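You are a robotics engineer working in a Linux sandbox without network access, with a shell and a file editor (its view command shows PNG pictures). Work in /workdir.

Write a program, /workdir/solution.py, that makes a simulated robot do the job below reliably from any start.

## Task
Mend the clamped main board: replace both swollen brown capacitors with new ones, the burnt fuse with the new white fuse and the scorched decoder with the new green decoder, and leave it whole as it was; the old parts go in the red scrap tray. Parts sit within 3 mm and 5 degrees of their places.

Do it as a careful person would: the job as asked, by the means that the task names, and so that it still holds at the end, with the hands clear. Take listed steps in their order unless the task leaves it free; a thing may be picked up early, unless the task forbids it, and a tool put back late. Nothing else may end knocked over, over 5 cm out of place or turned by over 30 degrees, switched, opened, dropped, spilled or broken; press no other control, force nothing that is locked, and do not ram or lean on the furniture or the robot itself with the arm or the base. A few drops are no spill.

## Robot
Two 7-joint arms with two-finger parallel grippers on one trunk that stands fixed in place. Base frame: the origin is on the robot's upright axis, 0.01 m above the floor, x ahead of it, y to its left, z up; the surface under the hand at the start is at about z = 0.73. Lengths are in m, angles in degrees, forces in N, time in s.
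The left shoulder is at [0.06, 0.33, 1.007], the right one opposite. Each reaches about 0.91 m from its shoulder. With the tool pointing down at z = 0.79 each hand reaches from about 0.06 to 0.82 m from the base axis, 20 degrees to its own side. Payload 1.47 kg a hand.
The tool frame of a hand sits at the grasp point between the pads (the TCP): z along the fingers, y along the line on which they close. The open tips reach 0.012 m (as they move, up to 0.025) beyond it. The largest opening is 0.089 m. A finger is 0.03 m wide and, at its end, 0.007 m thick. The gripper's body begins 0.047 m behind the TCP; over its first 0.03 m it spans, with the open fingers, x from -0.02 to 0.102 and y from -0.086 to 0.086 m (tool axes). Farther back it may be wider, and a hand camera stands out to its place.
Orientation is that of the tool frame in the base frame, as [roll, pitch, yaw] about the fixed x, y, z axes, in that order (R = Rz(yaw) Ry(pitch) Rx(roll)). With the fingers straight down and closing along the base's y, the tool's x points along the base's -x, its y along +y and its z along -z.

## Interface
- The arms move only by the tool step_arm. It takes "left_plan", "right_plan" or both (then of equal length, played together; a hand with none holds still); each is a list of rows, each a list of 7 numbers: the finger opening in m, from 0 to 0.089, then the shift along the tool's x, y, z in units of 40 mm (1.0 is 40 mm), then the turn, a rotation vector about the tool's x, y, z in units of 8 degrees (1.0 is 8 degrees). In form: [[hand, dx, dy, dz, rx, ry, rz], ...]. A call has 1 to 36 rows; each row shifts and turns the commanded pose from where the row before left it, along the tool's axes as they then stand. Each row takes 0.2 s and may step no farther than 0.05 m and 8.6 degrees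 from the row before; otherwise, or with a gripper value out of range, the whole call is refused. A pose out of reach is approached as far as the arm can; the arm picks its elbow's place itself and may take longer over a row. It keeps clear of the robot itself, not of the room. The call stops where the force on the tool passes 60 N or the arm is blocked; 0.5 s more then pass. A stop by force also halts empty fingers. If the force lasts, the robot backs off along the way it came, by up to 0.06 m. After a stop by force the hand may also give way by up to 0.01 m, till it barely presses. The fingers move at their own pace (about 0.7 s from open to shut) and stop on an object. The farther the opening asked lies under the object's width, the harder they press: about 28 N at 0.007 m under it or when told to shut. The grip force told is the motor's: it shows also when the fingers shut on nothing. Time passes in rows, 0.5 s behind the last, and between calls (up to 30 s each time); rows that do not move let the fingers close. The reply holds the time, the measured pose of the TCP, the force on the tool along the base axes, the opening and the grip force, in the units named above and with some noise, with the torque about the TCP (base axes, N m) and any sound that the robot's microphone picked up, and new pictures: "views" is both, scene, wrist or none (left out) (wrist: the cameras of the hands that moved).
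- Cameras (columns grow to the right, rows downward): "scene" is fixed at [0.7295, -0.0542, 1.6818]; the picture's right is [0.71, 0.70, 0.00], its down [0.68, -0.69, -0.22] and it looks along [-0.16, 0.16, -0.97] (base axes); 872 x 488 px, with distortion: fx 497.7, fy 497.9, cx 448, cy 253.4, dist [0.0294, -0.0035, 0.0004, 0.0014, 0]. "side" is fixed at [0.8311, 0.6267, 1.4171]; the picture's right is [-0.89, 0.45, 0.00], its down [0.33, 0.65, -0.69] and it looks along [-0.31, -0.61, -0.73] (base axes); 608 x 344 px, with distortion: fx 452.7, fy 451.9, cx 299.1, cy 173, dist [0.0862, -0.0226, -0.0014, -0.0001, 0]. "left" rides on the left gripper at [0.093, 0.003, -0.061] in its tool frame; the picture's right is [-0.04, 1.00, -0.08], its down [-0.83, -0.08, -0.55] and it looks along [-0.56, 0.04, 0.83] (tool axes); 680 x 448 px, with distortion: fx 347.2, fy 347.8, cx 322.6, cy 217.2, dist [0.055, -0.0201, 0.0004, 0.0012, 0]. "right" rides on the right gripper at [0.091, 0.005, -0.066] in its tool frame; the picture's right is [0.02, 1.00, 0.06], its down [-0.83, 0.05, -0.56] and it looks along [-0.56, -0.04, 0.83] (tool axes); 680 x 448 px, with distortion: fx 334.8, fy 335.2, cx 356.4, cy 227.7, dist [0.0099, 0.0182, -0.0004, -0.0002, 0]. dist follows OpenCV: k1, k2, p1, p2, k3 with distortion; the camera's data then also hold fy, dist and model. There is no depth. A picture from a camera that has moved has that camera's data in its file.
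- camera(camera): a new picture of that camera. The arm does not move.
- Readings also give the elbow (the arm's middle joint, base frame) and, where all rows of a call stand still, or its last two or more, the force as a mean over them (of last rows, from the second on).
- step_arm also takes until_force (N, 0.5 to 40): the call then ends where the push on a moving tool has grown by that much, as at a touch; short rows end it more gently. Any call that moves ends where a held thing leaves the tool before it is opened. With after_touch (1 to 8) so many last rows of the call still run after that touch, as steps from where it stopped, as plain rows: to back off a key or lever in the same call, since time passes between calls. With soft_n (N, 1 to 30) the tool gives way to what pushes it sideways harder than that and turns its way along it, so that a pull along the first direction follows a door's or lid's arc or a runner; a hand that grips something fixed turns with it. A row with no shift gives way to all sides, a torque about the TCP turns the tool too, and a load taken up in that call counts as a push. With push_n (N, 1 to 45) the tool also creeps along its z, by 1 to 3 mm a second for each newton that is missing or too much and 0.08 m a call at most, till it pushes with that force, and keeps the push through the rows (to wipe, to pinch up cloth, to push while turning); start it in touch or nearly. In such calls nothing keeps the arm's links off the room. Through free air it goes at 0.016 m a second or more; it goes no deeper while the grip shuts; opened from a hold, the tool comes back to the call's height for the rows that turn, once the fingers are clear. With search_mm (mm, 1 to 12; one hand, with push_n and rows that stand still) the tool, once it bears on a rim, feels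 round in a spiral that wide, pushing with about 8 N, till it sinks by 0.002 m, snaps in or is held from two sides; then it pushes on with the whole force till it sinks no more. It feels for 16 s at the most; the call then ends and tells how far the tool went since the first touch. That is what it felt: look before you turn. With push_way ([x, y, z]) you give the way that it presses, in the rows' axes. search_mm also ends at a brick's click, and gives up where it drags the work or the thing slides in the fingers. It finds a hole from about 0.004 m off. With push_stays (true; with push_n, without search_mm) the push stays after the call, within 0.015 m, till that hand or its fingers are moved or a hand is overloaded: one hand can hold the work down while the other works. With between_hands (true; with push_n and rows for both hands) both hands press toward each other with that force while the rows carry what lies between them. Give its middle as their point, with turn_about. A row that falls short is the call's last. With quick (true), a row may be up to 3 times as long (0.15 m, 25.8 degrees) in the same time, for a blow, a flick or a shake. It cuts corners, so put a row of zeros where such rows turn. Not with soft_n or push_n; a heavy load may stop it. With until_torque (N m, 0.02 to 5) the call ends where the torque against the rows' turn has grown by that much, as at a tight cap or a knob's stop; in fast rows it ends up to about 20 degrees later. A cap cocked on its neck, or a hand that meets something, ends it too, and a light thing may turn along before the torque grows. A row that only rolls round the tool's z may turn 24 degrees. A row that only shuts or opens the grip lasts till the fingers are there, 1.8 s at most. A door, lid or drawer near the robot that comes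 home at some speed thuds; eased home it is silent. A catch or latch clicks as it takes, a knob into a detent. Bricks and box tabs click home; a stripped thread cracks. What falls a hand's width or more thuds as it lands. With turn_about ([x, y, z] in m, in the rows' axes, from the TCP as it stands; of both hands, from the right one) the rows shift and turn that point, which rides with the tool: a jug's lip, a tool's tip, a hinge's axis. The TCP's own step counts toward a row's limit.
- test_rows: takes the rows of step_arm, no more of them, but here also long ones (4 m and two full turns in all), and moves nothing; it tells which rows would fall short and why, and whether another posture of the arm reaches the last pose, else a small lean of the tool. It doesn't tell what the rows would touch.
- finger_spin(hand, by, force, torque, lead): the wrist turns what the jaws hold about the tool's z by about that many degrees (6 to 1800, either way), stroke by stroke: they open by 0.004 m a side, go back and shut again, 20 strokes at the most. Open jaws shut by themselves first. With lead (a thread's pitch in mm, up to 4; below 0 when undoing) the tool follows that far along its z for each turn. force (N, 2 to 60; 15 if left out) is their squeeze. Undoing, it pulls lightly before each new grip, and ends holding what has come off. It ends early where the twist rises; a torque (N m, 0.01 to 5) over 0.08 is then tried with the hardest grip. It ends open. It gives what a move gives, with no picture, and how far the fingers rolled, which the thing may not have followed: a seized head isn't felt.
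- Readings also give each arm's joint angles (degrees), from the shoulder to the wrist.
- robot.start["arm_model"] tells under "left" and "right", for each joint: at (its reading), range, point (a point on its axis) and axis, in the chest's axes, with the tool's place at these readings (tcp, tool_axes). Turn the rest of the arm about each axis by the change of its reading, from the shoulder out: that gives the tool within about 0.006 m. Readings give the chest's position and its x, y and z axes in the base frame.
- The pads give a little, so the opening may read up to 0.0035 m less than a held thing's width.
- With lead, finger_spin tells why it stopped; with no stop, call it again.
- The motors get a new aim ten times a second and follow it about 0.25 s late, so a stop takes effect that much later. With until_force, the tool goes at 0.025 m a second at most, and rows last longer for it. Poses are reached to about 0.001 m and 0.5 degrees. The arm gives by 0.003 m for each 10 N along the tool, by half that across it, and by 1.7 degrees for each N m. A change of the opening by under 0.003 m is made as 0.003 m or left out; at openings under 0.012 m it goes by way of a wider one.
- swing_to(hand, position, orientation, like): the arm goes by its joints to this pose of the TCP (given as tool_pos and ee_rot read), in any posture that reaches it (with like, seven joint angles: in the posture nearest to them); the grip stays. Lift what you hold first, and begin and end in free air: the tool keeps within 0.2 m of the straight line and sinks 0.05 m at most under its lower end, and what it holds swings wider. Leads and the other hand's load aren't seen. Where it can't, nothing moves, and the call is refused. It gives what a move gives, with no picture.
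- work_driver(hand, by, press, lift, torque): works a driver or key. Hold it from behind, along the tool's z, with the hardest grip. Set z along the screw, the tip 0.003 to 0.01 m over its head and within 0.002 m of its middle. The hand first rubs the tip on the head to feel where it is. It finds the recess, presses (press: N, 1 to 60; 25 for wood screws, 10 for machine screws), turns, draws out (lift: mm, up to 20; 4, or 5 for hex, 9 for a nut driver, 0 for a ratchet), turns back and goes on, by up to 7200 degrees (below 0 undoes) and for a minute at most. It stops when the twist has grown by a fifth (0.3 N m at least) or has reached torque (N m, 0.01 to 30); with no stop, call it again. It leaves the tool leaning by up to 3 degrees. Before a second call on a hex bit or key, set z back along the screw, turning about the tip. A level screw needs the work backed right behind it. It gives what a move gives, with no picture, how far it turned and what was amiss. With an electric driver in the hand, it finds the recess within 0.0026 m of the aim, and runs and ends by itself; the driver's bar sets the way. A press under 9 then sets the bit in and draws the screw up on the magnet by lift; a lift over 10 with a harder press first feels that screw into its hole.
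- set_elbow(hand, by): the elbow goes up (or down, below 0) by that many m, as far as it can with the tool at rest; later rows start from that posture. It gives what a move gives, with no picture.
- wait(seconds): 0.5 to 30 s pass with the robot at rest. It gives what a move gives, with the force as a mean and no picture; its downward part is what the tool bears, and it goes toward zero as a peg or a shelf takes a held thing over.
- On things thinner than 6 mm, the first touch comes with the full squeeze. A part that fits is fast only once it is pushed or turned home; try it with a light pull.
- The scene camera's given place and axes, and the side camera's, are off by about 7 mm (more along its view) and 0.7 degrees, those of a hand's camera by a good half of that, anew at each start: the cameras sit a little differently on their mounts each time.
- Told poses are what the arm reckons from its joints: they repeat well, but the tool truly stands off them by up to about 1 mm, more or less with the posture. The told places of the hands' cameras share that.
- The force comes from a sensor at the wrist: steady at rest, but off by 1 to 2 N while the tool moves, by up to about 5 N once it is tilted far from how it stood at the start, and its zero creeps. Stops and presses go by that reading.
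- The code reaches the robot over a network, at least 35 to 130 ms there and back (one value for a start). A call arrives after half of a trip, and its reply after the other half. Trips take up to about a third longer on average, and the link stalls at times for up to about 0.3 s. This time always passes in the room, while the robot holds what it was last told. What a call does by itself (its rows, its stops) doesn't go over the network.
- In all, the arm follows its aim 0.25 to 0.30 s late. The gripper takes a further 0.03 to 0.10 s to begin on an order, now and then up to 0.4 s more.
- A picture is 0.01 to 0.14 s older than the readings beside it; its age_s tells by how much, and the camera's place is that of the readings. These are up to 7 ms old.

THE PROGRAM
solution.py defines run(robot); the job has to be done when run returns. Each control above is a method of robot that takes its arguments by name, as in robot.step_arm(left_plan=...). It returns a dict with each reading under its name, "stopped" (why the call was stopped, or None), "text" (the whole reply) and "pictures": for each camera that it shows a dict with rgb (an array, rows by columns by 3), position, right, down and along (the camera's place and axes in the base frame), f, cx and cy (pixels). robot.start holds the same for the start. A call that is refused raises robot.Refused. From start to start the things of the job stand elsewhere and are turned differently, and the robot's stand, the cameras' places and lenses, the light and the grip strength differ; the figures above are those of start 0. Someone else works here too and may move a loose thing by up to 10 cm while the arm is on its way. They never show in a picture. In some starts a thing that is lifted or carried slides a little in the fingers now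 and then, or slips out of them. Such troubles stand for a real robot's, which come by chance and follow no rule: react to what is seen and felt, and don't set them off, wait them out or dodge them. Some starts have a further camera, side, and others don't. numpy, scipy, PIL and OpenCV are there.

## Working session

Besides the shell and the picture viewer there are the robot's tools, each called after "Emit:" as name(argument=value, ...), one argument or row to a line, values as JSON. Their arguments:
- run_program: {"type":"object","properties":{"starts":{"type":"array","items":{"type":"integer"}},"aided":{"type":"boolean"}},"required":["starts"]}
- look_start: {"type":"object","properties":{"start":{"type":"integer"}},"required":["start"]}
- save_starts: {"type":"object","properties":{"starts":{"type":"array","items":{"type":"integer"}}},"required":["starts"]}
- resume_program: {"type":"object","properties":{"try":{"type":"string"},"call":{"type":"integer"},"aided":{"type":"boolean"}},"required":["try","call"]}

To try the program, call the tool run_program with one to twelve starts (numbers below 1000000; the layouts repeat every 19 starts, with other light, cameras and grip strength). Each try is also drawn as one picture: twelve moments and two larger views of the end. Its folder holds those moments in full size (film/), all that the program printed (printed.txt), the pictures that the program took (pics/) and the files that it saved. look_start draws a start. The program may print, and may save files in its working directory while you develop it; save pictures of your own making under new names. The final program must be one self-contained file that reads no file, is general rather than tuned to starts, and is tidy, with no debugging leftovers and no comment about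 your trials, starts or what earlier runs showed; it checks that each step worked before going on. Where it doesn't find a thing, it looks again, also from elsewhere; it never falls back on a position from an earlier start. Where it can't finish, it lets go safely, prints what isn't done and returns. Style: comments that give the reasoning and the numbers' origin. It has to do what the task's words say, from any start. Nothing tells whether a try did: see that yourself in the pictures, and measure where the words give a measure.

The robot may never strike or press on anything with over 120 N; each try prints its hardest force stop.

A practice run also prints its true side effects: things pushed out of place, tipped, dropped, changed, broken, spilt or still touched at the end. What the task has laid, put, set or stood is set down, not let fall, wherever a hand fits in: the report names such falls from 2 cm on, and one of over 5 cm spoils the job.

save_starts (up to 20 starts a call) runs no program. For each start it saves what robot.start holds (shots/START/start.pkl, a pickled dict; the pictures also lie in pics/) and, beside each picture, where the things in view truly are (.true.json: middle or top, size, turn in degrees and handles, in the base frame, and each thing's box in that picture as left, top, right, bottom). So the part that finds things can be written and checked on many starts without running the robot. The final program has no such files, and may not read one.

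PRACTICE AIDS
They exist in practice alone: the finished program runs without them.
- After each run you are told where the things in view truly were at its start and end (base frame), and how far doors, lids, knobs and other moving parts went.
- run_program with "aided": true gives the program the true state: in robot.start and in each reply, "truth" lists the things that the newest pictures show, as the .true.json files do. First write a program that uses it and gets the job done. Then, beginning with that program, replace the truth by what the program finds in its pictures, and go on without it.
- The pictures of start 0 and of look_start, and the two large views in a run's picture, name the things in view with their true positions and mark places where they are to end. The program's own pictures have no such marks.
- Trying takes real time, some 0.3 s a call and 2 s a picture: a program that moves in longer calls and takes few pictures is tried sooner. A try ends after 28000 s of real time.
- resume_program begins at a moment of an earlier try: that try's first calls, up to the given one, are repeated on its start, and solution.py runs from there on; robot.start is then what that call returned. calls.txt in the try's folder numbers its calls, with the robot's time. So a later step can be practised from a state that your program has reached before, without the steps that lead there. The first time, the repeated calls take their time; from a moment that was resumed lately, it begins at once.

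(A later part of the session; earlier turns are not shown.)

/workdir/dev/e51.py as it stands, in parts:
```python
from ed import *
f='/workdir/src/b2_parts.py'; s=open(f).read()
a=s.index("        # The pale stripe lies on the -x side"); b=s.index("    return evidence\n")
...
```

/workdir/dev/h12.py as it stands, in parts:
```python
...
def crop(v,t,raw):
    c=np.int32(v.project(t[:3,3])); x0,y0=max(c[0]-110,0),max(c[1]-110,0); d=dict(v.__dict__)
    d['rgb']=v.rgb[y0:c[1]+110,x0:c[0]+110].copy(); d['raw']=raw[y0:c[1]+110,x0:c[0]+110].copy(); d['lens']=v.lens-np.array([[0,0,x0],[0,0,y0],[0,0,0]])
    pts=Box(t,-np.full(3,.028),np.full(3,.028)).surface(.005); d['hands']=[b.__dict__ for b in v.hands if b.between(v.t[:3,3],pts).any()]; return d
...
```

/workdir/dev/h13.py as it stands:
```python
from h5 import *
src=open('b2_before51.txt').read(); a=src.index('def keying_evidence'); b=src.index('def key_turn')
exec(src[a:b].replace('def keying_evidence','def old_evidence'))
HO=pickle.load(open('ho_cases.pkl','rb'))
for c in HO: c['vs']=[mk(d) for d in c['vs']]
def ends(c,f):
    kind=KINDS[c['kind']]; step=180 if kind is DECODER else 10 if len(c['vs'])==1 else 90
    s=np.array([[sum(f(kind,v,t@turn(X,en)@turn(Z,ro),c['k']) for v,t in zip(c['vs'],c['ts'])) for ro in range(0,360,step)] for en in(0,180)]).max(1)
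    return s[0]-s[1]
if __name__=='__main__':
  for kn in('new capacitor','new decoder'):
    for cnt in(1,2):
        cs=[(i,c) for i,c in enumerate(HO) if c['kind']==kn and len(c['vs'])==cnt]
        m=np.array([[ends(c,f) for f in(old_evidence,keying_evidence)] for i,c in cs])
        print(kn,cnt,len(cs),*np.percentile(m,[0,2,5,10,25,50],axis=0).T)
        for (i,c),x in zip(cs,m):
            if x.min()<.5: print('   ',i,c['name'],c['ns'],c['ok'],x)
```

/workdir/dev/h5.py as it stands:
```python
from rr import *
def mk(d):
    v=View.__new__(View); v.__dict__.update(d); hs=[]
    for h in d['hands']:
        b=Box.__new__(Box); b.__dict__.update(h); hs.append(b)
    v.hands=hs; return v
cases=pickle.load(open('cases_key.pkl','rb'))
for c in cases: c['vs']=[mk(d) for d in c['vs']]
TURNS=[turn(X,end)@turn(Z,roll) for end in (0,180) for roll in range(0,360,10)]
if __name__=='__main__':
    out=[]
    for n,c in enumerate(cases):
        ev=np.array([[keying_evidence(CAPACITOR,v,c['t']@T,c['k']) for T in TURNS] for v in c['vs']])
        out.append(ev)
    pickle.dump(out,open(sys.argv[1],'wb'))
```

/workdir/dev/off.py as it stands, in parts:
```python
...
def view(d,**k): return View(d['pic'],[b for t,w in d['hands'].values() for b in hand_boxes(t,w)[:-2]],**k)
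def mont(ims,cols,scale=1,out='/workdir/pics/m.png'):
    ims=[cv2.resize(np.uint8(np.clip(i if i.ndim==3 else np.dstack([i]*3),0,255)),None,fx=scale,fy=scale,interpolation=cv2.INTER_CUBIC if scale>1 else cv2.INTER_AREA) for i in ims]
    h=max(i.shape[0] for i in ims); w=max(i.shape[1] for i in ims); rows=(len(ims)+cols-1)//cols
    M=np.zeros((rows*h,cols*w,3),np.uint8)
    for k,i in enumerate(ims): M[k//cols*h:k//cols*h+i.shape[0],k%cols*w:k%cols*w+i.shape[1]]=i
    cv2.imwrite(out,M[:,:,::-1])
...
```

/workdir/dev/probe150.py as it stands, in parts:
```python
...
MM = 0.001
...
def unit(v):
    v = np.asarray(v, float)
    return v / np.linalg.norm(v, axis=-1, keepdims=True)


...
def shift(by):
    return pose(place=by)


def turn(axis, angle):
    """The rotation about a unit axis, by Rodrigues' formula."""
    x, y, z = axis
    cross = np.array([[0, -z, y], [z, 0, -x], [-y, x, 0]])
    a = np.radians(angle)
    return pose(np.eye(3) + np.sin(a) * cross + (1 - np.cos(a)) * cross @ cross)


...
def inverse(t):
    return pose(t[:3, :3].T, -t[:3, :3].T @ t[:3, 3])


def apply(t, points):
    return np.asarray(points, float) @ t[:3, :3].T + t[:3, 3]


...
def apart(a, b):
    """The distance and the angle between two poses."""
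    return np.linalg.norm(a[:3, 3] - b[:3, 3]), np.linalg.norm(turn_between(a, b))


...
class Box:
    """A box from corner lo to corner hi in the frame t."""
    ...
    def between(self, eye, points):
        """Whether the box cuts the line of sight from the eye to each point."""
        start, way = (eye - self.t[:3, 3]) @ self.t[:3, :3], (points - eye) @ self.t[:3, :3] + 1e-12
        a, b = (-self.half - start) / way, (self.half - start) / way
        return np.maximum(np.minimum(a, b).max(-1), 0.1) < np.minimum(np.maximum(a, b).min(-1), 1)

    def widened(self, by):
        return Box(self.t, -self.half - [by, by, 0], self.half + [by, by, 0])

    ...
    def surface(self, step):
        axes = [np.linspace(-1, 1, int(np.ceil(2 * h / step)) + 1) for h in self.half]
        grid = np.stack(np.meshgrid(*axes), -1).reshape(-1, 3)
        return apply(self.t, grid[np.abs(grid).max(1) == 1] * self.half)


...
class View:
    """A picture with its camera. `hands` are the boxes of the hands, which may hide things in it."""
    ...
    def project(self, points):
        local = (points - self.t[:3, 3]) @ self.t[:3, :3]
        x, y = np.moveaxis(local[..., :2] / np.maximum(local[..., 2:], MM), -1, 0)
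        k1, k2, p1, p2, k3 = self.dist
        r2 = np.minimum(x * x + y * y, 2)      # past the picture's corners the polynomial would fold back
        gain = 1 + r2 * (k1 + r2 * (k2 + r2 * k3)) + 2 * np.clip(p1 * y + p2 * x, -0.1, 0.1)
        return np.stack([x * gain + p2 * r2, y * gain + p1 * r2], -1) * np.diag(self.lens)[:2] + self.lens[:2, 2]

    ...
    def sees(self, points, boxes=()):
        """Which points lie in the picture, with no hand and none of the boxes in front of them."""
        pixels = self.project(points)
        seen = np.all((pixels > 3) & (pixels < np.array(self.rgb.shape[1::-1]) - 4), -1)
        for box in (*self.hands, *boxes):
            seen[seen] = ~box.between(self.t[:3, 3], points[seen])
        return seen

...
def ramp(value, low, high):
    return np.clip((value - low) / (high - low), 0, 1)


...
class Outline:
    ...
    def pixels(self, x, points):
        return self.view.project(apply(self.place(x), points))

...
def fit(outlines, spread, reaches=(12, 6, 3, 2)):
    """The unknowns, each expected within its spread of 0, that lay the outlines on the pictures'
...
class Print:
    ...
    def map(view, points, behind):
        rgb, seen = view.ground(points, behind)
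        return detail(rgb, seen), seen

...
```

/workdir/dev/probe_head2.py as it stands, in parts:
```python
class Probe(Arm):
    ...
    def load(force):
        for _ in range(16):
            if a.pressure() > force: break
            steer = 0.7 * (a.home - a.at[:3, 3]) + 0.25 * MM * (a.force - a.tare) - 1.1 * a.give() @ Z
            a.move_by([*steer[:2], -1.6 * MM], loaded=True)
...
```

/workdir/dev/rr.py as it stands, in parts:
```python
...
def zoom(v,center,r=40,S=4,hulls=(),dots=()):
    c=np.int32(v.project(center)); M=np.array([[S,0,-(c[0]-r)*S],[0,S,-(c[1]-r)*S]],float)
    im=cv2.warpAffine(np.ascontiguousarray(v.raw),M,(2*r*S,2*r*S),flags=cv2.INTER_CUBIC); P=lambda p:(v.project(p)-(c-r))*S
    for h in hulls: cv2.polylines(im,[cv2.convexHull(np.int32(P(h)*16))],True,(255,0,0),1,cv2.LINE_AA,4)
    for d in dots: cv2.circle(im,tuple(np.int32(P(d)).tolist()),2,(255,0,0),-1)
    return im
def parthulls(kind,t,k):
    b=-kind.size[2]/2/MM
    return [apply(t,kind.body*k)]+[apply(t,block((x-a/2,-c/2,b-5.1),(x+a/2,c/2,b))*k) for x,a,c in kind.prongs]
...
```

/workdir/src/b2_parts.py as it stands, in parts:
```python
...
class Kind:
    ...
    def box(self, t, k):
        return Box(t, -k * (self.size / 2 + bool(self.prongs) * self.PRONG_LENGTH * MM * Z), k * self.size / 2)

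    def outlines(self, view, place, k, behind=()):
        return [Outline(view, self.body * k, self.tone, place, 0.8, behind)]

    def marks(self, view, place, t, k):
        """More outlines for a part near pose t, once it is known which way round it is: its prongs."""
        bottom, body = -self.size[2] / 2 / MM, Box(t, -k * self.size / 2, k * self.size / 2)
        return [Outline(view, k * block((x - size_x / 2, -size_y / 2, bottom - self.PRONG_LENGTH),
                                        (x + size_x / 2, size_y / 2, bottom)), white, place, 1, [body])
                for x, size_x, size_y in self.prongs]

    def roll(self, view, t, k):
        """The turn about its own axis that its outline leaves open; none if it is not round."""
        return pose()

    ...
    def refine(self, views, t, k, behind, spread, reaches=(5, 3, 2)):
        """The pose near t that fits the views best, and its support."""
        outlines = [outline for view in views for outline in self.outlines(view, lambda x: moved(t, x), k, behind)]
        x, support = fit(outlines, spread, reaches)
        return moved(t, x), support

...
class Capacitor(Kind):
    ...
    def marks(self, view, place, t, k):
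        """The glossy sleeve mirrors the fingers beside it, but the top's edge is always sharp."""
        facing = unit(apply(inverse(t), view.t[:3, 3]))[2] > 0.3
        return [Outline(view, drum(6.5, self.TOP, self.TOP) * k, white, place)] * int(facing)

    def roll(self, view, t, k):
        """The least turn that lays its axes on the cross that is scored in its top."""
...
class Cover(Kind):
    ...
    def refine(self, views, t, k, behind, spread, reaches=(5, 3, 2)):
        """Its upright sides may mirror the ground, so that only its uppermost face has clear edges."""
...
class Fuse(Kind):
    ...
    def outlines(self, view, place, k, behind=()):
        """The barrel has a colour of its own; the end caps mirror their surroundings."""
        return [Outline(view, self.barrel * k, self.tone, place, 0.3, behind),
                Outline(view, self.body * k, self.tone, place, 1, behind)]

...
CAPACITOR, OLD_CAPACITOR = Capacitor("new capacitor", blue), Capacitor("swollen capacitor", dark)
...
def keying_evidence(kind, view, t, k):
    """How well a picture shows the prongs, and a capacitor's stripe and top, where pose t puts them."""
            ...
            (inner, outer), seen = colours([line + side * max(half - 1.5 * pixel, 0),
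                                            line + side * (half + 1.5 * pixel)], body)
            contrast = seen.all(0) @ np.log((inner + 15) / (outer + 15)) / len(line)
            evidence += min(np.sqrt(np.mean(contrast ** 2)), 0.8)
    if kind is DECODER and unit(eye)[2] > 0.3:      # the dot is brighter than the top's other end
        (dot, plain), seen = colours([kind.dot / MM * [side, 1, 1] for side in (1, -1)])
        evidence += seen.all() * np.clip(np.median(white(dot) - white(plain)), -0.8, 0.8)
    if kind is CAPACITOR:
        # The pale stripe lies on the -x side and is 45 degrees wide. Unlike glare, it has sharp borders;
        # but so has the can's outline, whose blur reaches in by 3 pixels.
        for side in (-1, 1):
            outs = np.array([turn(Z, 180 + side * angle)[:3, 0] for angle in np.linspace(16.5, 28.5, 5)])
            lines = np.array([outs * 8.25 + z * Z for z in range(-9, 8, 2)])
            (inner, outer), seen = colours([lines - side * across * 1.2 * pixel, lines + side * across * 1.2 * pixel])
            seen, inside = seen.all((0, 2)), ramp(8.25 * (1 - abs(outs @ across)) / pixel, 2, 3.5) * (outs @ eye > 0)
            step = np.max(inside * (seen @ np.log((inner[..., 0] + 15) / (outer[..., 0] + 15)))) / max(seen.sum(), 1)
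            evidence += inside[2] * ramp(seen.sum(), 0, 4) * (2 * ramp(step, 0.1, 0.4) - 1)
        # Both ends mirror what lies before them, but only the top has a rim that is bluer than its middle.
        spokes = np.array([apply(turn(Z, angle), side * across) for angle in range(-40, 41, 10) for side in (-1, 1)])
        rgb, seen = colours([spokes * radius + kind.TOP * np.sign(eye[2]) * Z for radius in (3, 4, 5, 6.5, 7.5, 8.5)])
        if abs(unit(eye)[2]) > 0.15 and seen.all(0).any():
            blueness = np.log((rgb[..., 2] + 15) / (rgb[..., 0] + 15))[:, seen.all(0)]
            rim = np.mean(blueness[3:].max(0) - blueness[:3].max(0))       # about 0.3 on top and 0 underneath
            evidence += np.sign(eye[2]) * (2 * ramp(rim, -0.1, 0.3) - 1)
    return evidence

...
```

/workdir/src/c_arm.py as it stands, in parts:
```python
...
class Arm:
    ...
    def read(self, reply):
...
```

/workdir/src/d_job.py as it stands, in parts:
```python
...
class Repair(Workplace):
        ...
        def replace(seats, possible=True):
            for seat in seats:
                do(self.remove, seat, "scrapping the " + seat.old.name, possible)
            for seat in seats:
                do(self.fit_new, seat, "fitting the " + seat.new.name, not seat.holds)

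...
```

View /workdir/pics/m.png

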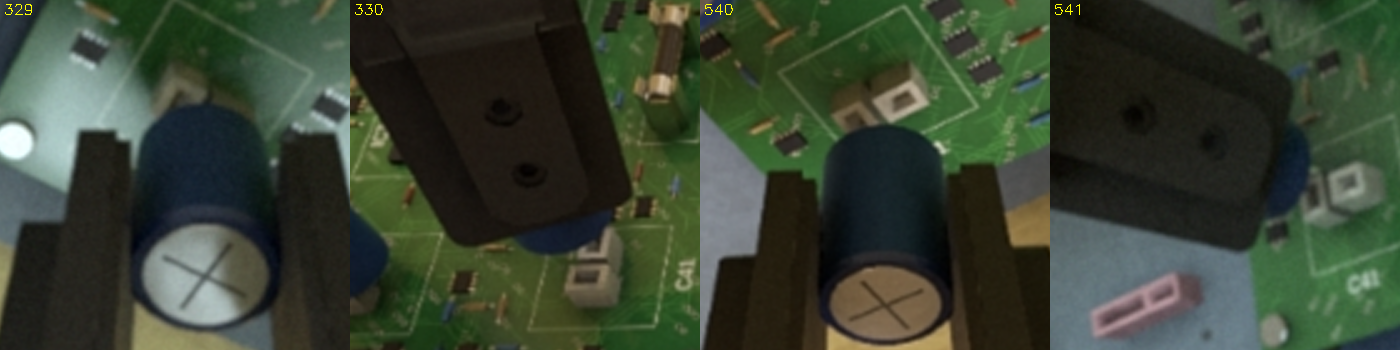

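```bash
cd /workdir/dev && cat > h14.py <<'E'
from h13 import *
import json
from h12 import crop
def pic(n,h):
    f='/workdir/runs/047_start170/pics/%d_%s.png'%(n,h); p=json.load(open(f[:-3]+'json')); p['rgb']=cv2.imread(f)[:,:,::-1]; v=View(p); v.raw=p['rgb']; return v
g,tk=pic(307,'left'),pic(308,'right'); kind=CAPACITOR; k=1.245
rel=[inverse(o['vs'][0].t)@o['ts'][0] for o in HO if o['kind']==kind.name and o['ok'] and len(o['vs'])==1][-20:]
t,s=max((kind.refine([g],g.t@x,k,(),(3,3,3,2,2,2),(20,12,8,5,3,2,2)) for x in rel),key=lambda f:f[1]); print(s)
pl=lambda x:shift(x*MM)@t
x,s=fit(kind.outlines(tk,pl,k)+kind.marks(tk,pl,t,k),(4,4,4),(25,15,8,5,3,2)); t2=pl(x); print(x,s)
ro=kind.roll(tk,t2,k); ts=[t@ro,t2@ro]; ims=[]
for q in range(0,360,90):
    print(q,[np.round([f(kind,v,t@turn(Z,q),k) for v,t in zip((g,tk),ts)],2) for f in(old_evidence,keying_evidence)])
for v,t in zip((g,tk),ts): ims+=[zoom(v,t[:3,3],60,3),zoom(v,t[:3,3],60,3,parthulls(kind,t,k),[apply(t,-.0103*X)])]
mont(ims,4)
pickle.dump(dict(name='047_170',ns=[307,308],kind=kind.name,ts=ts,k=k,ok=True,vs=[crop(v,t,v.raw) for v,t in zip((g,tk),ts)]),open('ho170.pkl','wb'))
E
python h14.py
```

```text
0.8132075624490966
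[1.35 0.64 3.44] 0.44082426690793786
0 [array([ 0.71, -2.5 ]), array([ 1.98, -1.67])]
90 [array([-0.69, -1.36]), array([ 0.42, -0.45])]
180 [array([ 0.62, -0.5 ]), array([2.05, 0.33])]
270 [array([ 0.66, -0.5 ]), array([1.77, 0.33])]
```

View /workdir/pics/m.png

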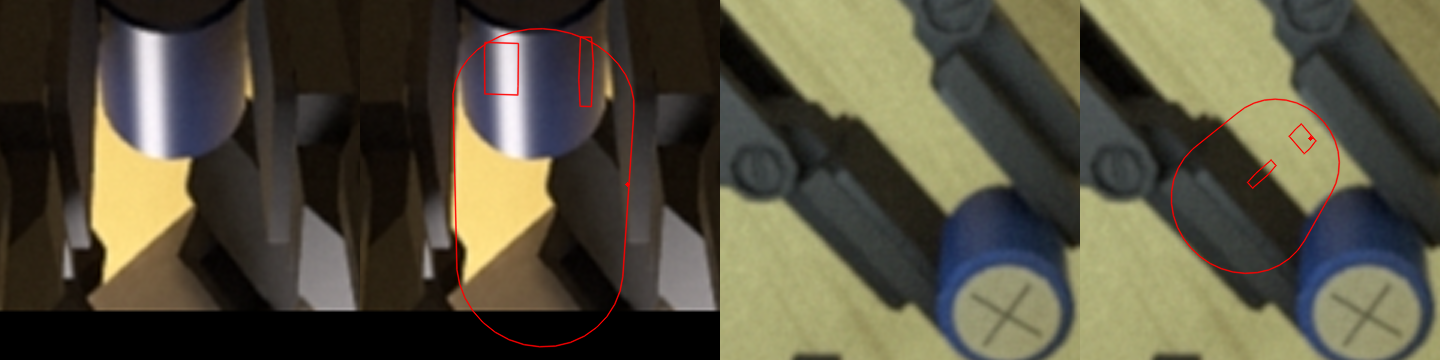

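```bash
cd /workdir/dev && python - <<'E'
s=open('h14.py').read()
s=s.replace("rel=[inverse(o['vs'][0].t)@o['ts'][0] for o in HO if o['kind']==kind.name and o['ok'] and len(o['vs'])==1][-20:]",
"rel=[inverse(g.t)@shift(dz*MM*Z)@o['ts'][0] for o in HO if o['kind']==kind.name and o['ok'] and len(o['vs'])==1 and o['vs'][0].t[1,3]>0 for dz in (0,-5)][-40:]")
exec(s)
E
```

```text
0.9999999999999998
[ 3.84 -0.44  1.14] 0.9558384425092853
0 [array([ 3.98, -0.5 ]), array([3.83, 0.  ])]
90 [array([0.67, 0.5 ]), array([0.52, 1.  ])]
180 [array([2.09, 0.5 ]), array([1.93, 1.  ])]
270 [array([ 1.  , -1.35]), array([ 0.84, -0.68])]
```

View /workdir/pics/m.png

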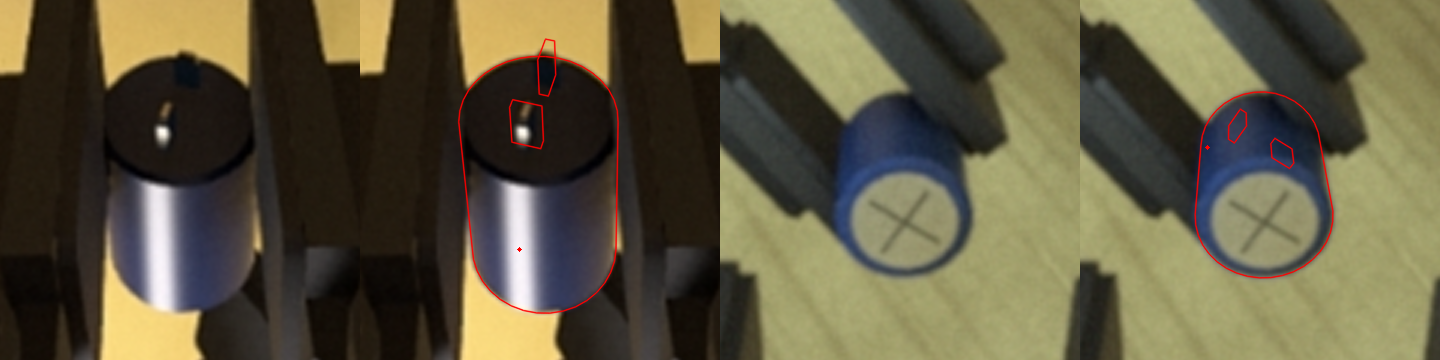

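```bash
cd /workdir/dev && cat > h15.py <<'E'
from h13 import *
kind=CAPACITOR
cs=[c for c in HO if c['kind']==kind.name and len(c['vs'])==2]
c=pickle.load(open('ho170.pkl','rb')); c['vs']=[mk(d) for d in c['vs']]; cs.append(c)
OFF=np.array([-3.6,-2.4,-1.2,1.2,2.4,3.6])
def terms(view,t,k):
    eye, bottom = apply(inverse(t), view.t[:3, 3]), -kind.size[2] / 2 / MM
    across = unit(np.cross(Z, eye)); pixel = np.linalg.norm(eye) / view.lens[0, 0] / k / MM
    def colours(points, behind=()):
        points = apply(t, np.asarray(points) * k * MM)
        return view.colours(view.project(points)), view.sees(points, behind)
    body = [Box(t, -k * kind.size / 2, k * kind.size / 2)]; pr=0
    for x, size_x, size_y in kind.prongs:
        half = (abs(across[0]) * size_x + abs(across[1]) * size_y) / 2
        line = np.linspace((x, 0, bottom - 1.5), (x, 0, bottom - 4.5), 6)
        for side in (-across, across):
            (inner, outer), seen = colours([line + side * max(half - 1.5 * pixel, 0), line + side * (half + 1.5 * pixel)], body)
            contrast = seen.all(0) @ np.log((inner + 15) / (outer + 15)) / len(line)
            pr += min(np.sqrt(np.mean(contrast ** 2)), 0.8)
    st=[]
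    for side in (-1, 1):
        outs = np.array([turn(Z, 180 + side * angle)[:3, 0] for angle in np.linspace(16.5, 28.5, 5)])
        lines = np.array([outs * 8.25 + z * Z for z in range(-9, 8, 2)])
        rgb, seen = colours([lines + side * across * o * pixel for o in OFF])
        seen=seen[2:4].all((0,2)); inside=ramp(8.25 * (1 - abs(outs @ across)) / pixel, 2, 3.5) * (outs @ eye > 0)
        st.append((np.einsum('z,ozac->oac',seen,np.log(rgb+15))/max(seen.sum(),1),inside,ramp(seen.sum(),0,4)))
    return pr,st
D=[[[terms(v,t@turn(Z,q),c['k']) for v,t in zip(c['vs'],c['ts'])] for q in range(0,360,90)] for c in cs]
def score(d,f,lo,hi,wp=1): return np.array([sum(wp*pr+sum(ins[2]*w*(2*ramp(np.max(ins*f(p)),lo,hi)-1) for p,ins,w in st) for pr,st in q) for q in d])
base=lambda p:p[2,:,0]-p[3,:,0]
lab=[score(d,base,.1,.4).argmax() for d in D]; lab[-1]=2
def rep(name,*a):
    m=np.array([(lambda s:s[l]-np.delete(s,l).max())(score(d,*a)) for d,l in zip(D,lab)])
    print(name,np.percentile(m,[0,2,5,10,25,50]),'new %.2f'%m[-1],[(int(i),round(float(m[i]),2)) for i in np.argsort(m) if m[i]<.3])
flank=lambda p:p[2,:,0]-p[3,:,0]-(p[0,:,0]-p[2,:,0]+p[3,:,0]-p[5,:,0])
fmax=lambda p:p[2,:,0]-p[3,:,0]-np.maximum(p[0,:,0]-p[2,:,0],p[3,:,0]-p[5,:,0])
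fpos=lambda p:p[2,:,0]-p[3,:,0]-np.maximum(np.maximum(p[0,:,0]-p[2,:,0],p[3,:,0]-p[5,:,0]),0)
if __name__=='__main__':
  rep('base',base,.1,.4); rep('pins',base,9,9.1,100)
  for nm,f in(('fmax',fmax),('fpos',fpos)):
    for lo,hi in((0,.25),(.03,.2),(.05,.25),(.05,.15)): rep((nm,lo,hi),f,lo,hi)
  for nm,f in(('base',base),('fpos',fpos)):
    for good in(1,0):
        x=[np.max(ins*f(p)) for d,l in zip(D,lab) for i,q in enumerate(d) if (i==l)==good for pr,st in q for p,ins,w in st if ins[2]*w>.7]
        print(nm,good,len(x),np.percentile(x,[0,2,5,10,25,50,75,90,95,98,100]))
E
python h15.py
```

```text
base [-0.9   0.3   0.4   0.66  1.02  1.5 ] new -0.90 [(128, -0.9), (55, 0.05), (30, 0.25)]
pins [-58.73 -39.58 -29.15 -18.28   5.51  30.76] new 13.40 [(25, -58.73), (124, -47.85), (0, -43.44), (64, -36.55), (61, -34.89), (17, -33.28), (73, -30.26), (20, -27.49), (106, -27.44), (88, -26.36), (65, -21.78), (87, -19.02), (91, -19.02), (112, -18.09), (74, -17.3), (27, -16.66), (55, -14.99), (84, -11.43), (78, -10.24), (5, -10.15), (57, -8.39), (92, -8.37), (90, -7.63), (30, -7.26), (76, -5.65), (97, -4.27), (24, -3.06), (117, -1.94), (35, -1.57)]
('fmax', 0, 0.25) [-0.48 -0.03  0.37  0.75  1.15  1.63] new 1.42 [(88, -0.48), (76, -0.37), (87, -0.16), (73, 0.06), (74, 0.11), (30, 0.25)]
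('fmax', 0.03, 0.2) [-0.65 -0.31  0.29  0.75  1.17  1.64] new 1.42 [(88, -0.65), (87, -0.53), (76, -0.44), (73, -0.22), (74, -0.22), (86, 0.24), (30, 0.25)]
('fmax', 0.05, 0.25) [-0.64  0.04  0.37  0.73  1.28  1.69] new 1.42 [(76, -0.64), (88, -0.56), (87, -0.2), (73, 0.23), (74, 0.25), (30, 0.25)]
('fmax', 0.05, 0.15) [-0.7  -0.53  0.18  0.65  1.18  1.62] new 1.42 [(88, -0.7), (87, -0.67), (73, -0.58), (76, -0.49), (74, -0.46), (86, 0.01), (21, 0.14), (30, 0.25)]
('fpos', 0, 0.25) [-0.48 -0.03  0.37  0.75  1.16  1.63] new 1.42 [(88, -0.48), (76, -0.44), (87, -0.16), (73, 0.06), (74, 0.11), (30, 0.25)]
('fpos', 0.03, 0.2) [-0.65 -0.36  0.29  0.75  1.19  1.64] new 1.42 [(88, -0.65), (76, -0.54), (87, -0.53), (73, -0.22), (74, -0.22), (86, 0.24), (30, 0.25)]
('fpos', 0.05, 0.25) [-0.73  0.04  0.37  0.73  1.3   1.69] new 1.42 [(76, -0.73), (88, -0.56), (87, -0.2), (73, 0.23), (74, 0.25), (30, 0.25)]
('fpos', 0.05, 0.15) [-0.7  -0.62  0.18  0.65  1.18  1.62] new 1.42 [(88, -0.7), (76, -0.68), (87, -0.67), (73, -0.58), (74, -0.46), (86, 0.01), (21, 0.14), (30, 0.25)]
base 1 65 [-0.    0.06  0.09  0.2   0.37  0.49  0.61  0.74  0.8   0.92  0.96]
base 0 656 [-0.32 -0.2  -0.16 -0.11 -0.03  0.04  0.13  0.21  0.29  0.41  0.49]
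fpos 1 65 [-0.09 -0.05  0.05  0.09  0.26  0.39  0.47  0.58  0.64  0.78  0.82]
fpos 0 656 [-0.34 -0.25 -0.19 -0.14 -0.06 -0.01  0.01  0.05  0.1   0.16  0.24]
```

```bash
cd /workdir/dev && cat > h16.py <<'E'
from h15 import *
ims=[]
for n in map(int,sys.argv[1:]):
    c=cs[n]; l=lab[n]; print(n,c['name'],c['ns'],'base',np.roll(score(D[n],base,.1,.4),-l),'fpos',np.roll(score(D[n],fpos,.05,.3),-l),'pins',np.roll([q[0][0]+q[1][0] for q in D[n]],-l))
    (g,tk),(t,t2)=c['vs'],[t@turn(Z,90*l) for t in c['ts']]
    ims+=[zoom(g,t[:3,3],50,3),zoom(g,t[:3,3],50,3,parthulls(kind,t,c['k']),[apply(t,-.0103*X)]),zoom(tk,t2[:3,3],50,3,[],[apply(t2,-.0103*X)])]; cv2.putText(ims[-3],str(n),(2,14),0,.5,(255,255,0),1)
mont(ims,6,.85)
E
python h16.py 73 76 87 88 55 30 86 21
```

```text
73 030_start116 [198, 199] base [ 0.45 -0.21 -1.77 -1.9 ] fpos [ 0.45 -0.01 -2.2  -1.9 ] pins [0.45 0.03 0.78 0.1 ]
76 030_start117 [274, 275] base [ 1.66  0.3   1.27 -2.71] fpos [ 0.53  0.3   1.27 -2.71] pins [1.25 0.3  1.27 0.29]
87 032_start123 [178, 179] base [ 0.65 -0.08 -1.01 -1.93] fpos [ 0.25  0.2  -1.19 -1.93] pins [0.61 0.09 0.81 0.07]
88 032_start123 [270, 271] base [ 0.6   0.09 -0.97 -1.94] fpos [ 0.3   0.51 -1.15 -1.94] pins [0.57 0.07 0.85 0.06]
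55 028_start109 [346, 347] base [ 1.15 -2.1   1.09  0.21] fpos [ 1.15 -2.65 -1.67  0.21] pins [1.15 0.31 1.33 0.21]
30 026_start101 [177, 178] base [ 0.49  0.24 -1.19 -1.78] fpos [ 0.49  0.24 -1.42 -3.51] pins [0.49 0.24 0.58 0.22]
86 030_start122 [423, 424] base [ 1.27  0.14 -1.65 -1.9 ] fpos [ 1.27  0.31 -2.08 -1.9 ] pins [1.27 0.26 0.92 0.1 ]
21 021_start2 [322, 323] base [ 1.02  0.09 -1.54 -1.9 ] fpos [ 1.02 -0.19 -2.33 -1.9 ] pins [1.02 0.09 0.67 0.1 ]
```

View /workdir/pics/m.png

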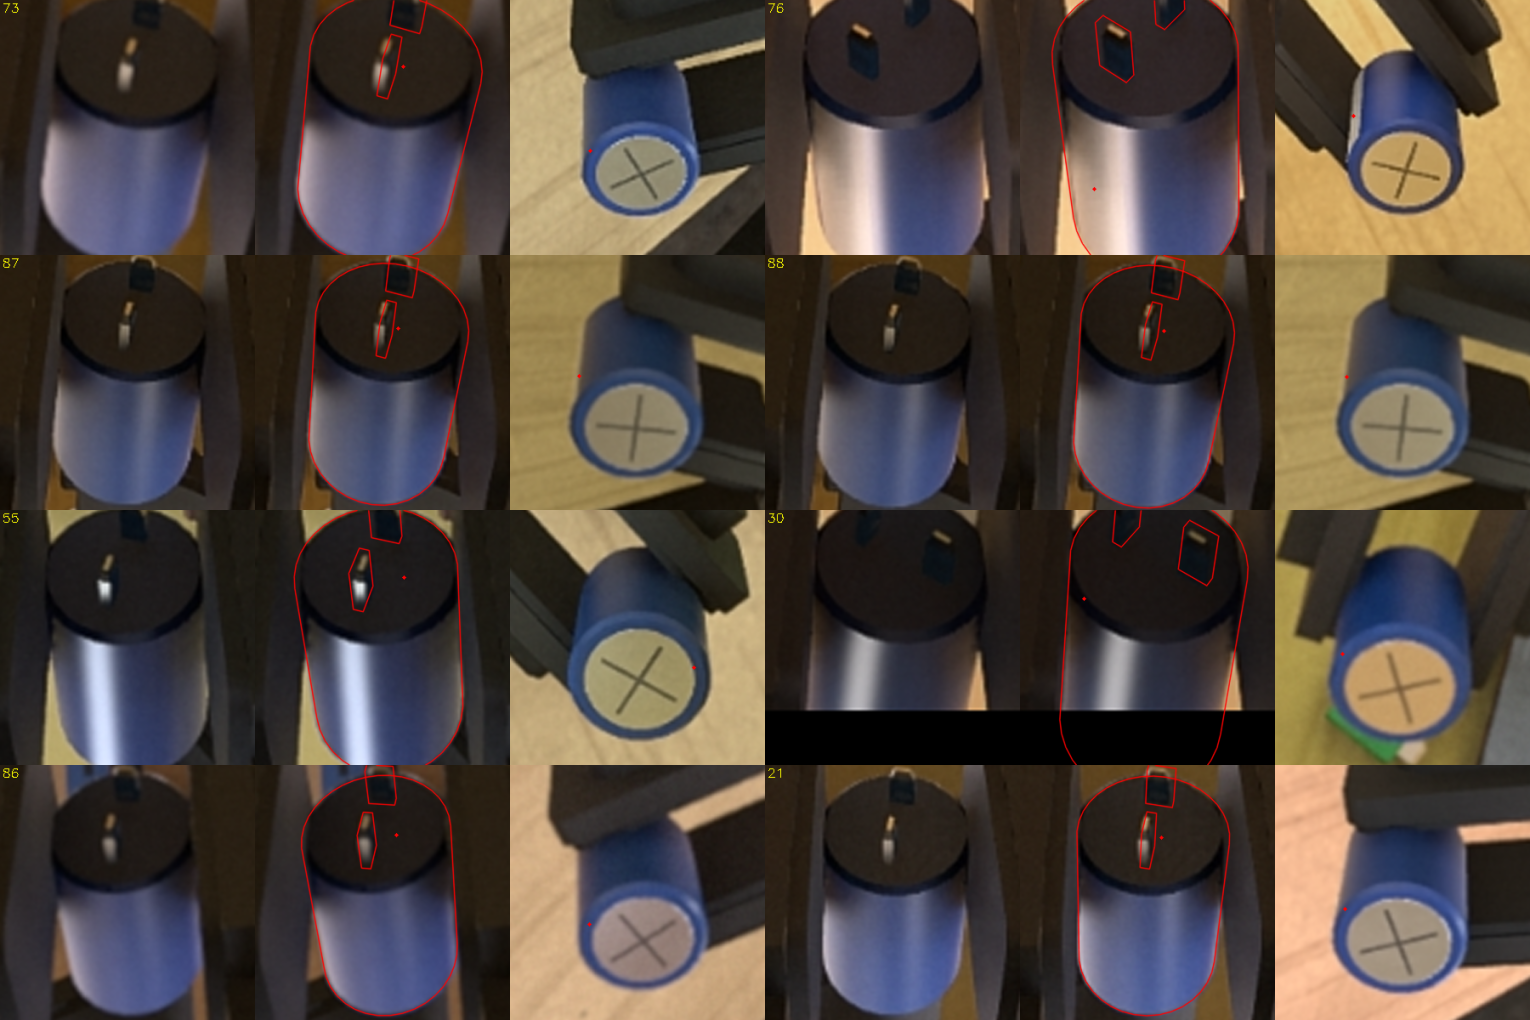

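```bash
cd /workdir/dev && cat > h17.py <<'E'
from h15 import *
for a in(.5,.7,1):
  f=lambda p:p[2,:,0]-p[3,:,0]-a*np.maximum(np.maximum(p[0,:,0]-p[2,:,0],p[3,:,0]-p[5,:,0]),0)
  g=lambda p:p[2,:,0]-p[3,:,0]-a*(p[0,:,0]-p[2,:,0]+p[3,:,0]-p[5,:,0])/2
  for nm,h in(('pos',f),('mean',g)):
    for lo,hi in((0,.3),(.05,.35),(0,.4)):
      for wp in(1,2): rep((nm,a,lo,hi,wp),h,lo,hi,wp)
E
python h17.py | cut -c1-170
```

```text
('pos', 0.5, 0, 0.3, 1) [-0.14  0.13  0.37  0.65  0.95  1.4 ] new 0.53 [(88, -0.14), (76, 0.06), (87, 0.11), (73, 0.14), (74, 0.24), (30, 0.25)]
('pos', 0.5, 0, 0.3, 2) [0.03 0.44 0.63 0.79 1.36 2.14] new 0.64 [(76, 0.03)]
('pos', 0.5, 0.05, 0.35, 1) [-0.52  0.27  0.44  0.75  1.19  1.53] new 1.21 [(76, -0.52), (88, 0.08), (30, 0.25), (87, 0.28)]
('pos', 0.5, 0.05, 0.35, 2) [-0.55  0.65  0.82  1.08  1.62  2.26] new 1.32 [(76, -0.55)]
('pos', 0.5, 0, 0.4, 1) [-0.15  0.3   0.44  0.77  1.11  1.5 ] new 1.17 [(76, -0.15), (88, 0.19), (30, 0.25)]
('pos', 0.5, 0, 0.4, 2) [-0.18  0.64  0.81  1.09  1.53  2.19] new 1.28 [(76, -0.18)]
('mean', 0.5, 0, 0.3, 1) [-0.6  -0.22  0.13  0.39  0.76  1.31] new -0.60 [(128, -0.6), (88, -0.45), (87, -0.28), (73, -0.17), (9, -0.09), (74, 0.01), (86, 0.07), (21, 0.2
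('mean', 0.5, 0, 0.3, 2) [-0.5   0.05  0.24  0.7   1.22  2.04] new -0.50 [(128, -0.5), (9, 0.04), (88, 0.04), (64, 0.05), (55, 0.12), (17, 0.24), (87, 0.24), (73, 0.24)]
('mean', 0.5, 0.05, 0.35, 1) [-0.27 -0.02  0.29  0.56  1.02  1.46] new -0.07 [(88, -0.27), (87, -0.11), (128, -0.07), (76, 0.01), (73, 0.16), (9, 0.24), (30, 0.25)]
('mean', 0.5, 0.05, 0.35, 2) [-0.02  0.31  0.59  0.85  1.51  2.2 ] new 0.04 [(76, -0.02), (128, 0.04), (88, 0.23)]
('mean', 0.5, 0, 0.4, 1) [-0.08  0.21  0.31  0.62  1.01  1.4 ] new 0.20 [(88, -0.08), (87, 0.05), (128, 0.2), (73, 0.22), (76, 0.25), (30, 0.25), (9, 0.28)]
('mean', 0.5, 0, 0.4, 2) [0.22 0.38 0.6  0.91 1.39 2.03] new 0.30 [(76, 0.22)]
('pos', 0.7, 0, 0.3, 1) [-0.45  0.14  0.37  0.75  1.08  1.48] new 1.42 [(76, -0.45), (88, -0.19), (87, 0.06), (73, 0.2), (30, 0.25), (74, 0.28)]
('pos', 0.7, 0, 0.3, 2) [-0.48  0.55  0.76  1.03  1.6   2.24] new 1.98 [(76, -0.48)]
('pos', 0.7, 0.05, 0.35, 1) [-0.75  0.24  0.47  0.75  1.27  1.65] new 1.42 [(76, -0.75), (88, 0.04), (87, 0.23), (30, 0.25)]
('pos', 0.7, 0.05, 0.35, 2) [-0.78  0.63  0.86  1.21  1.75  2.44] new 2.65 [(76, -0.78)]
('pos', 0.7, 0, 0.4, 1) [-0.53  0.28  0.45  0.75  1.21  1.54] new 1.42 [(76, -0.53), (88, 0.15), (30, 0.25)]
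('pos', 0.7, 0, 0.4, 2) [-0.56  0.68  0.83  1.12  1.62  2.28] new 2.29 [(76, -0.56)]
('mean', 0.7, 0, 0.3, 1) [-0.51 -0.19  0.13  0.39  0.87  1.39] new 0.09 [(88, -0.51), (87, -0.49), (73, -0.24), (9, -0.15), (74, -0.05), (86, 0.01), (128, 0.09), (21, 0.1
('mean', 0.7, 0, 0.3, 2) [-0.02  0.11  0.38  0.75  1.3   2.  ] new 0.19 [(9, -0.02), (88, -0.02), (87, 0.03), (73, 0.18), (128, 0.19)]
('mean', 0.7, 0.05, 0.35, 1) [-0.45 -0.06  0.27  0.64  1.08  1.54] new 0.76 [(88, -0.45), (87, -0.37), (76, -0.25), (73, 0.09), (9, 0.18), (86, 0.25), (30, 0.25), (74, 0.
('mean', 0.7, 0.05, 0.35, 2) [-0.28  0.24  0.74  1.02  1.65  2.2 ] new 0.86 [(76, -0.28), (88, 0.04), (87, 0.14)]
('mean', 0.7, 0, 0.4, 1) [-0.22  0.12  0.35  0.64  1.    1.42] new 0.84 [(88, -0.22), (87, -0.15), (76, 0.05), (73, 0.17), (9, 0.24), (30, 0.25)]
('mean', 0.7, 0, 0.4, 2) [0.02 0.37 0.64 0.98 1.52 2.12] new 0.94 [(76, 0.02), (88, 0.28)]
('pos', 1, 0, 0.3, 1) [-0.5   0.16  0.37  0.8   1.17  1.64] new 1.42 [(76, -0.5), (88, -0.21), (87, 0.04), (30, 0.25), (73, 0.29)]
('pos', 1, 0, 0.3, 2) [-0.53  0.53  0.81  1.28  1.77  2.43] new 2.83 [(76, -0.53), (88, 0.29)]
('pos', 1, 0.05, 0.35, 1) [-0.75  0.23  0.5   0.68  1.29  1.66] new 1.42 [(76, -0.75), (88, 0.02), (87, 0.21), (30, 0.25)]
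('pos', 1, 0.05, 0.35, 2) [-0.78  0.62  0.86  1.22  1.81  2.56] new 2.83 [(76, -0.78)]
('pos', 1, 0, 0.4, 1) [-0.57  0.27  0.48  0.75  1.21  1.62] new 1.42 [(76, -0.57), (88, 0.14), (30, 0.25), (87, 0.29)]
('pos', 1, 0, 0.4, 2) [-0.6   0.67  0.82  1.18  1.65  2.5 ] new 2.83 [(76, -0.6)]
('mean', 1, 0, 0.3, 1) [-0.61 -0.29  0.07  0.39  0.91  1.44] new 1.29 [(87, -0.61), (88, -0.59), (73, -0.34), (9, -0.25), (74, -0.13), (76, -0.06), (86, 0.01), (21, 0.15)
('mean', 1, 0, 0.3, 2) [-0.12 -0.09  0.45  0.78  1.51  2.13] new 1.39 [(9, -0.12), (88, -0.1), (87, -0.09), (76, -0.09), (73, 0.08)]
('mean', 1, 0.05, 0.35, 1) [-0.73 -0.25  0.22  0.64  1.05  1.61] new 1.42 [(87, -0.73), (88, -0.69), (76, -0.56), (73, -0.01), (86, 0.01), (9, 0.09), (74, 0.21), (30, 0.2
('mean', 1, 0.05, 0.35, 2) [-0.59  0.04  0.72  1.13  1.7   2.23] new 2.10 [(76, -0.59), (87, -0.21), (88, -0.19), (9, 0.22)]
('mean', 1, 0, 0.4, 1) [-0.43 -0.05  0.27  0.64  1.03  1.52] new 1.42 [(88, -0.43), (87, -0.42), (76, -0.24), (73, 0.1), (9, 0.17), (30, 0.25), (86, 0.26), (74, 0.29)]
('mean', 1, 0, 0.4, 2) [-0.27  0.21  0.74  1.01  1.61  2.15] new 1.85 [(76, -0.27), (88, 0.07), (87, 0.1), (9, 0.3)]
```

```bash
cd /workdir/dev && cat > h17.py <<'E'
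from h15 import *
def sc(d,a,b,wp): return np.array([sum(wp*pr+sum(ins[2]*w*(ramp(np.max(ins*fpos(p)),*a)+ramp(np.max(ins*base(p)),*b)-1) for p,ins,w in st) for pr,st in q) for q in d])
for a in((.1,.3),(.05,.25),(0,.25)):
  for b in((.1,.3),(.1,.4),(.15,.35)):
    for wp in(1,2):
      m=np.array([(lambda s:s[l]-np.delete(s,l).max())(sc(d,a,b,wp)) for d,l in zip(D,lab)])
      print(a,b,wp,np.percentile(m,[0,2,5,10,25,50]),'new %.2f'%m[-1],[(int(i),round(float(m[i]),2)) for i in np.argsort(m) if m[i]<.3])
E
python h17.py | cut -c1-170
```

```text
(0.1, 0.3) (0.1, 0.3) 1 [0.04 0.31 0.4  0.75 1.19 1.6 ] new 1.10 [(88, 0.04), (76, 0.09), (30, 0.25)]
(0.1, 0.3) (0.1, 0.3) 2 [0.07 0.57 0.76 1.11 1.64 2.26] new 1.21 [(76, 0.07)]
(0.1, 0.3) (0.1, 0.4) 1 [-0.2   0.31  0.43  0.75  1.24  1.62] new 1.10 [(76, -0.2), (88, 0.2), (30, 0.25)]
(0.1, 0.3) (0.1, 0.4) 2 [-0.23  0.64  0.82  1.21  1.68  2.33] new 1.21 [(76, -0.23)]
(0.1, 0.3) (0.15, 0.35) 1 [-0.16  0.28  0.46  0.75  1.27  1.64] new 1.10 [(76, -0.16), (88, 0.2), (30, 0.25)]
(0.1, 0.3) (0.15, 0.35) 2 [-0.18  0.62  0.85  1.26  1.7   2.37] new 1.21 [(76, -0.18)]
(0.05, 0.25) (0.1, 0.3) 1 [-0.19  0.23  0.37  0.73  1.18  1.54] new 1.10 [(88, -0.19), (76, 0.12), (87, 0.19), (30, 0.25), (73, 0.25)]
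(0.05, 0.25) (0.1, 0.3) 2 [0.09 0.56 0.72 1.   1.65 2.26] new 1.21 [(76, 0.09)]
(0.05, 0.25) (0.1, 0.4) 1 [-0.17  0.26  0.43  0.75  1.27  1.59] new 1.10 [(76, -0.17), (88, -0.03), (30, 0.25), (87, 0.27)]
(0.05, 0.25) (0.1, 0.4) 2 [-0.2   0.62  0.82  1.18  1.63  2.28] new 1.21 [(76, -0.2)]
(0.05, 0.25) (0.15, 0.35) 1 [-0.13  0.29  0.45  0.75  1.28  1.61] new 1.10 [(76, -0.13), (88, -0.02), (30, 0.25)]
(0.05, 0.25) (0.15, 0.35) 2 [-0.16  0.62  0.84  1.14  1.67  2.31] new 1.21 [(76, -0.16)]
(0, 0.25) (0.1, 0.3) 1 [-0.15  0.23  0.37  0.68  1.1   1.5 ] new 1.10 [(88, -0.15), (73, 0.17), (87, 0.21), (30, 0.25), (76, 0.27), (74, 0.28)]
(0, 0.25) (0.1, 0.3) 2 [0.24 0.55 0.74 0.96 1.53 2.23] new 1.21 [(76, 0.24)]
(0, 0.25) (0.1, 0.4) 1 [-0.03  0.27  0.4   0.75  1.19  1.51] new 1.10 [(76, -0.03), (88, 0.01), (30, 0.25), (87, 0.29)]
(0, 0.25) (0.1, 0.4) 2 [-0.06  0.62  0.81  1.02  1.56  2.26] new 1.21 [(76, -0.06)]
(0, 0.25) (0.15, 0.35) 1 [0.02 0.3  0.42 0.75 1.23 1.55] new 1.10 [(76, 0.02), (88, 0.02), (30, 0.25)]
(0, 0.25) (0.15, 0.35) 2 [-0.01  0.62  0.84  1.07  1.64  2.27] new 1.21 [(76, -0.01)]
```

```bash
cd /workdir/dev && cat > e53.py <<'E'
f='/workdir/src/b2_parts.py'; s=open(f).read()
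a=s.index("        # The pale stripe lies on the -x side"); b=s.index("        # Both ends mirror")
s=s[:a]+'''        # The pale stripe lies on the -x side and is 45 degrees wide. Its borders are sharp steps of about 0.5 in
        # log red; one that slopes on at its sides may be glare. The can's outline blurs in by 3 pixels.
        for side in (-1, 1):
            outs = np.array([turn(Z, 180 + side * angle)[:3, 0] for angle in np.linspace(16.5, 28.5, 5)])
            lines = np.array([outs * 8.25 + z * Z for z in range(-9, 8, 2)])
            rgb, seen = colours([lines + side * across * off * pixel for off in (3.6, 1.2, -1.2, -3.6)])
            seen = seen[1:3].all((0, 2))
            inside = ramp(8.25 * (1 - abs(outs @ across)) / pixel, 2, 3.5) * (outs @ eye > 0)
            outer, step, inner = inside * np.diff(seen @ np.log(rgb[..., 0] + 15), axis=0) / max(seen.sum(), 1)
            steps = np.max([step, step - np.maximum(outer, inner).clip(0)], 1)
            evidence += inside[2] * ramp(seen.sum(), 0, 4) * (ramp(steps, 0.1, 0.3).mean() - 0.5)
'''+s[b:]
open(f,'w').write(s)
E
python e53.py; cat > h18.py <<'E'
from h15 import *
hl=lab
m=[]
for c,l in zip(cs,hl):
    s=np.array([sum(keying_evidence(kind,v,t@turn(X,en)@turn(Z,q),c['k']) for v,t in zip(c['vs'],c['ts'])) for en in(0,180) for q in range(0,360,90)])
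    m.append((s[l]-np.delete(s[:4],l).max(),s[l]-s[4:].max()))
print('two views: roll, end',*np.percentile(m,[0,2,5,10,25,50],axis=0).T)
import h9; L=h9.lab; L[5]=L[75]=-1; m=[]
for c,l in zip(h9.cases,L):
    for v in c['vs']:
        pts=kind.box(c['t'],c['k']).widened(.008).surface(.004); v.hands=[h for h in v.hands if h.between(v.t[:3,3],pts).any()]
    s=np.array([sum(keying_evidence(kind,v,c['t']@T,c['k']) for v in c['vs'][:2]) for T in TURNS]); m.append(l*(s[:36].max()-s[36:].max()))
print('\nloose',np.percentile(m,[0,1,3,5,10,25,50]))
ok=[]
for c,l in zip(cs[:-1],hl):
    i=[j for j,o in enumerate(HO) if o is c][0]; f=HO[i-1]; true=inverse(c['vs'][0].t)@c['ts'][0]@turn(Z,90*l)
    ok.append([apart(inverse(f['vs'][0].t)@f['ts'][0]@max((turn(Z,q) for q in range(0,360,10)),key=lambda T:ev(kind,f['vs'][0],f['ts'][0]@T,f['k'])),true)[1]<20 for ev in(old_evidence,keying_evidence)])
print('first view roll right',np.mean(ok,0))
E
time python h18.py; awk 'length>120{print FILENAME": "FNR}' ../src/*.py
```

```text
two views: roll, end [0.03 0.29 0.38 0.55 0.82 1.13] [0.98 1.09 1.22 1.56 2.45 3.04]
weak 2 0.72; weak 5 0.70; weak 9 -0.27; weak 75 0.34; weak 184 0.23; weak 271 -0.44; weak 285 0.52; weak 293 0.81; 
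loose [0.37 0.54 1.19 1.52 1.8  2.27 3.  ]
first view roll right [0.81 0.91]
real	1m35.605s
user	1m34.272s
sys	0m1.180s
```

```bash
cd /workdir/dev && python - <<'E'
from off import *
import json
R='/workdir/runs/047_start172/pics/'
fs=sorted(glob.glob(R+'*.png'),key=lambda f:int(f.split('/')[-1].split('_')[0])); ims=[]
for f in fs:
    n=int(f.split('/')[-1].split('_')[0])
    if 365<n<540:
        im=cv2.resize(cv2.imread(f)[:,:,::-1],None,fx=.32,fy=.32,interpolation=cv2.INTER_AREA); cv2.putText(im,f.split('/')[-1][:5],(2,14),0,.5,(255,255,0),1); ims.append(im)
print(len(ims)); mont(ims,7)
E
```

```text
21
```

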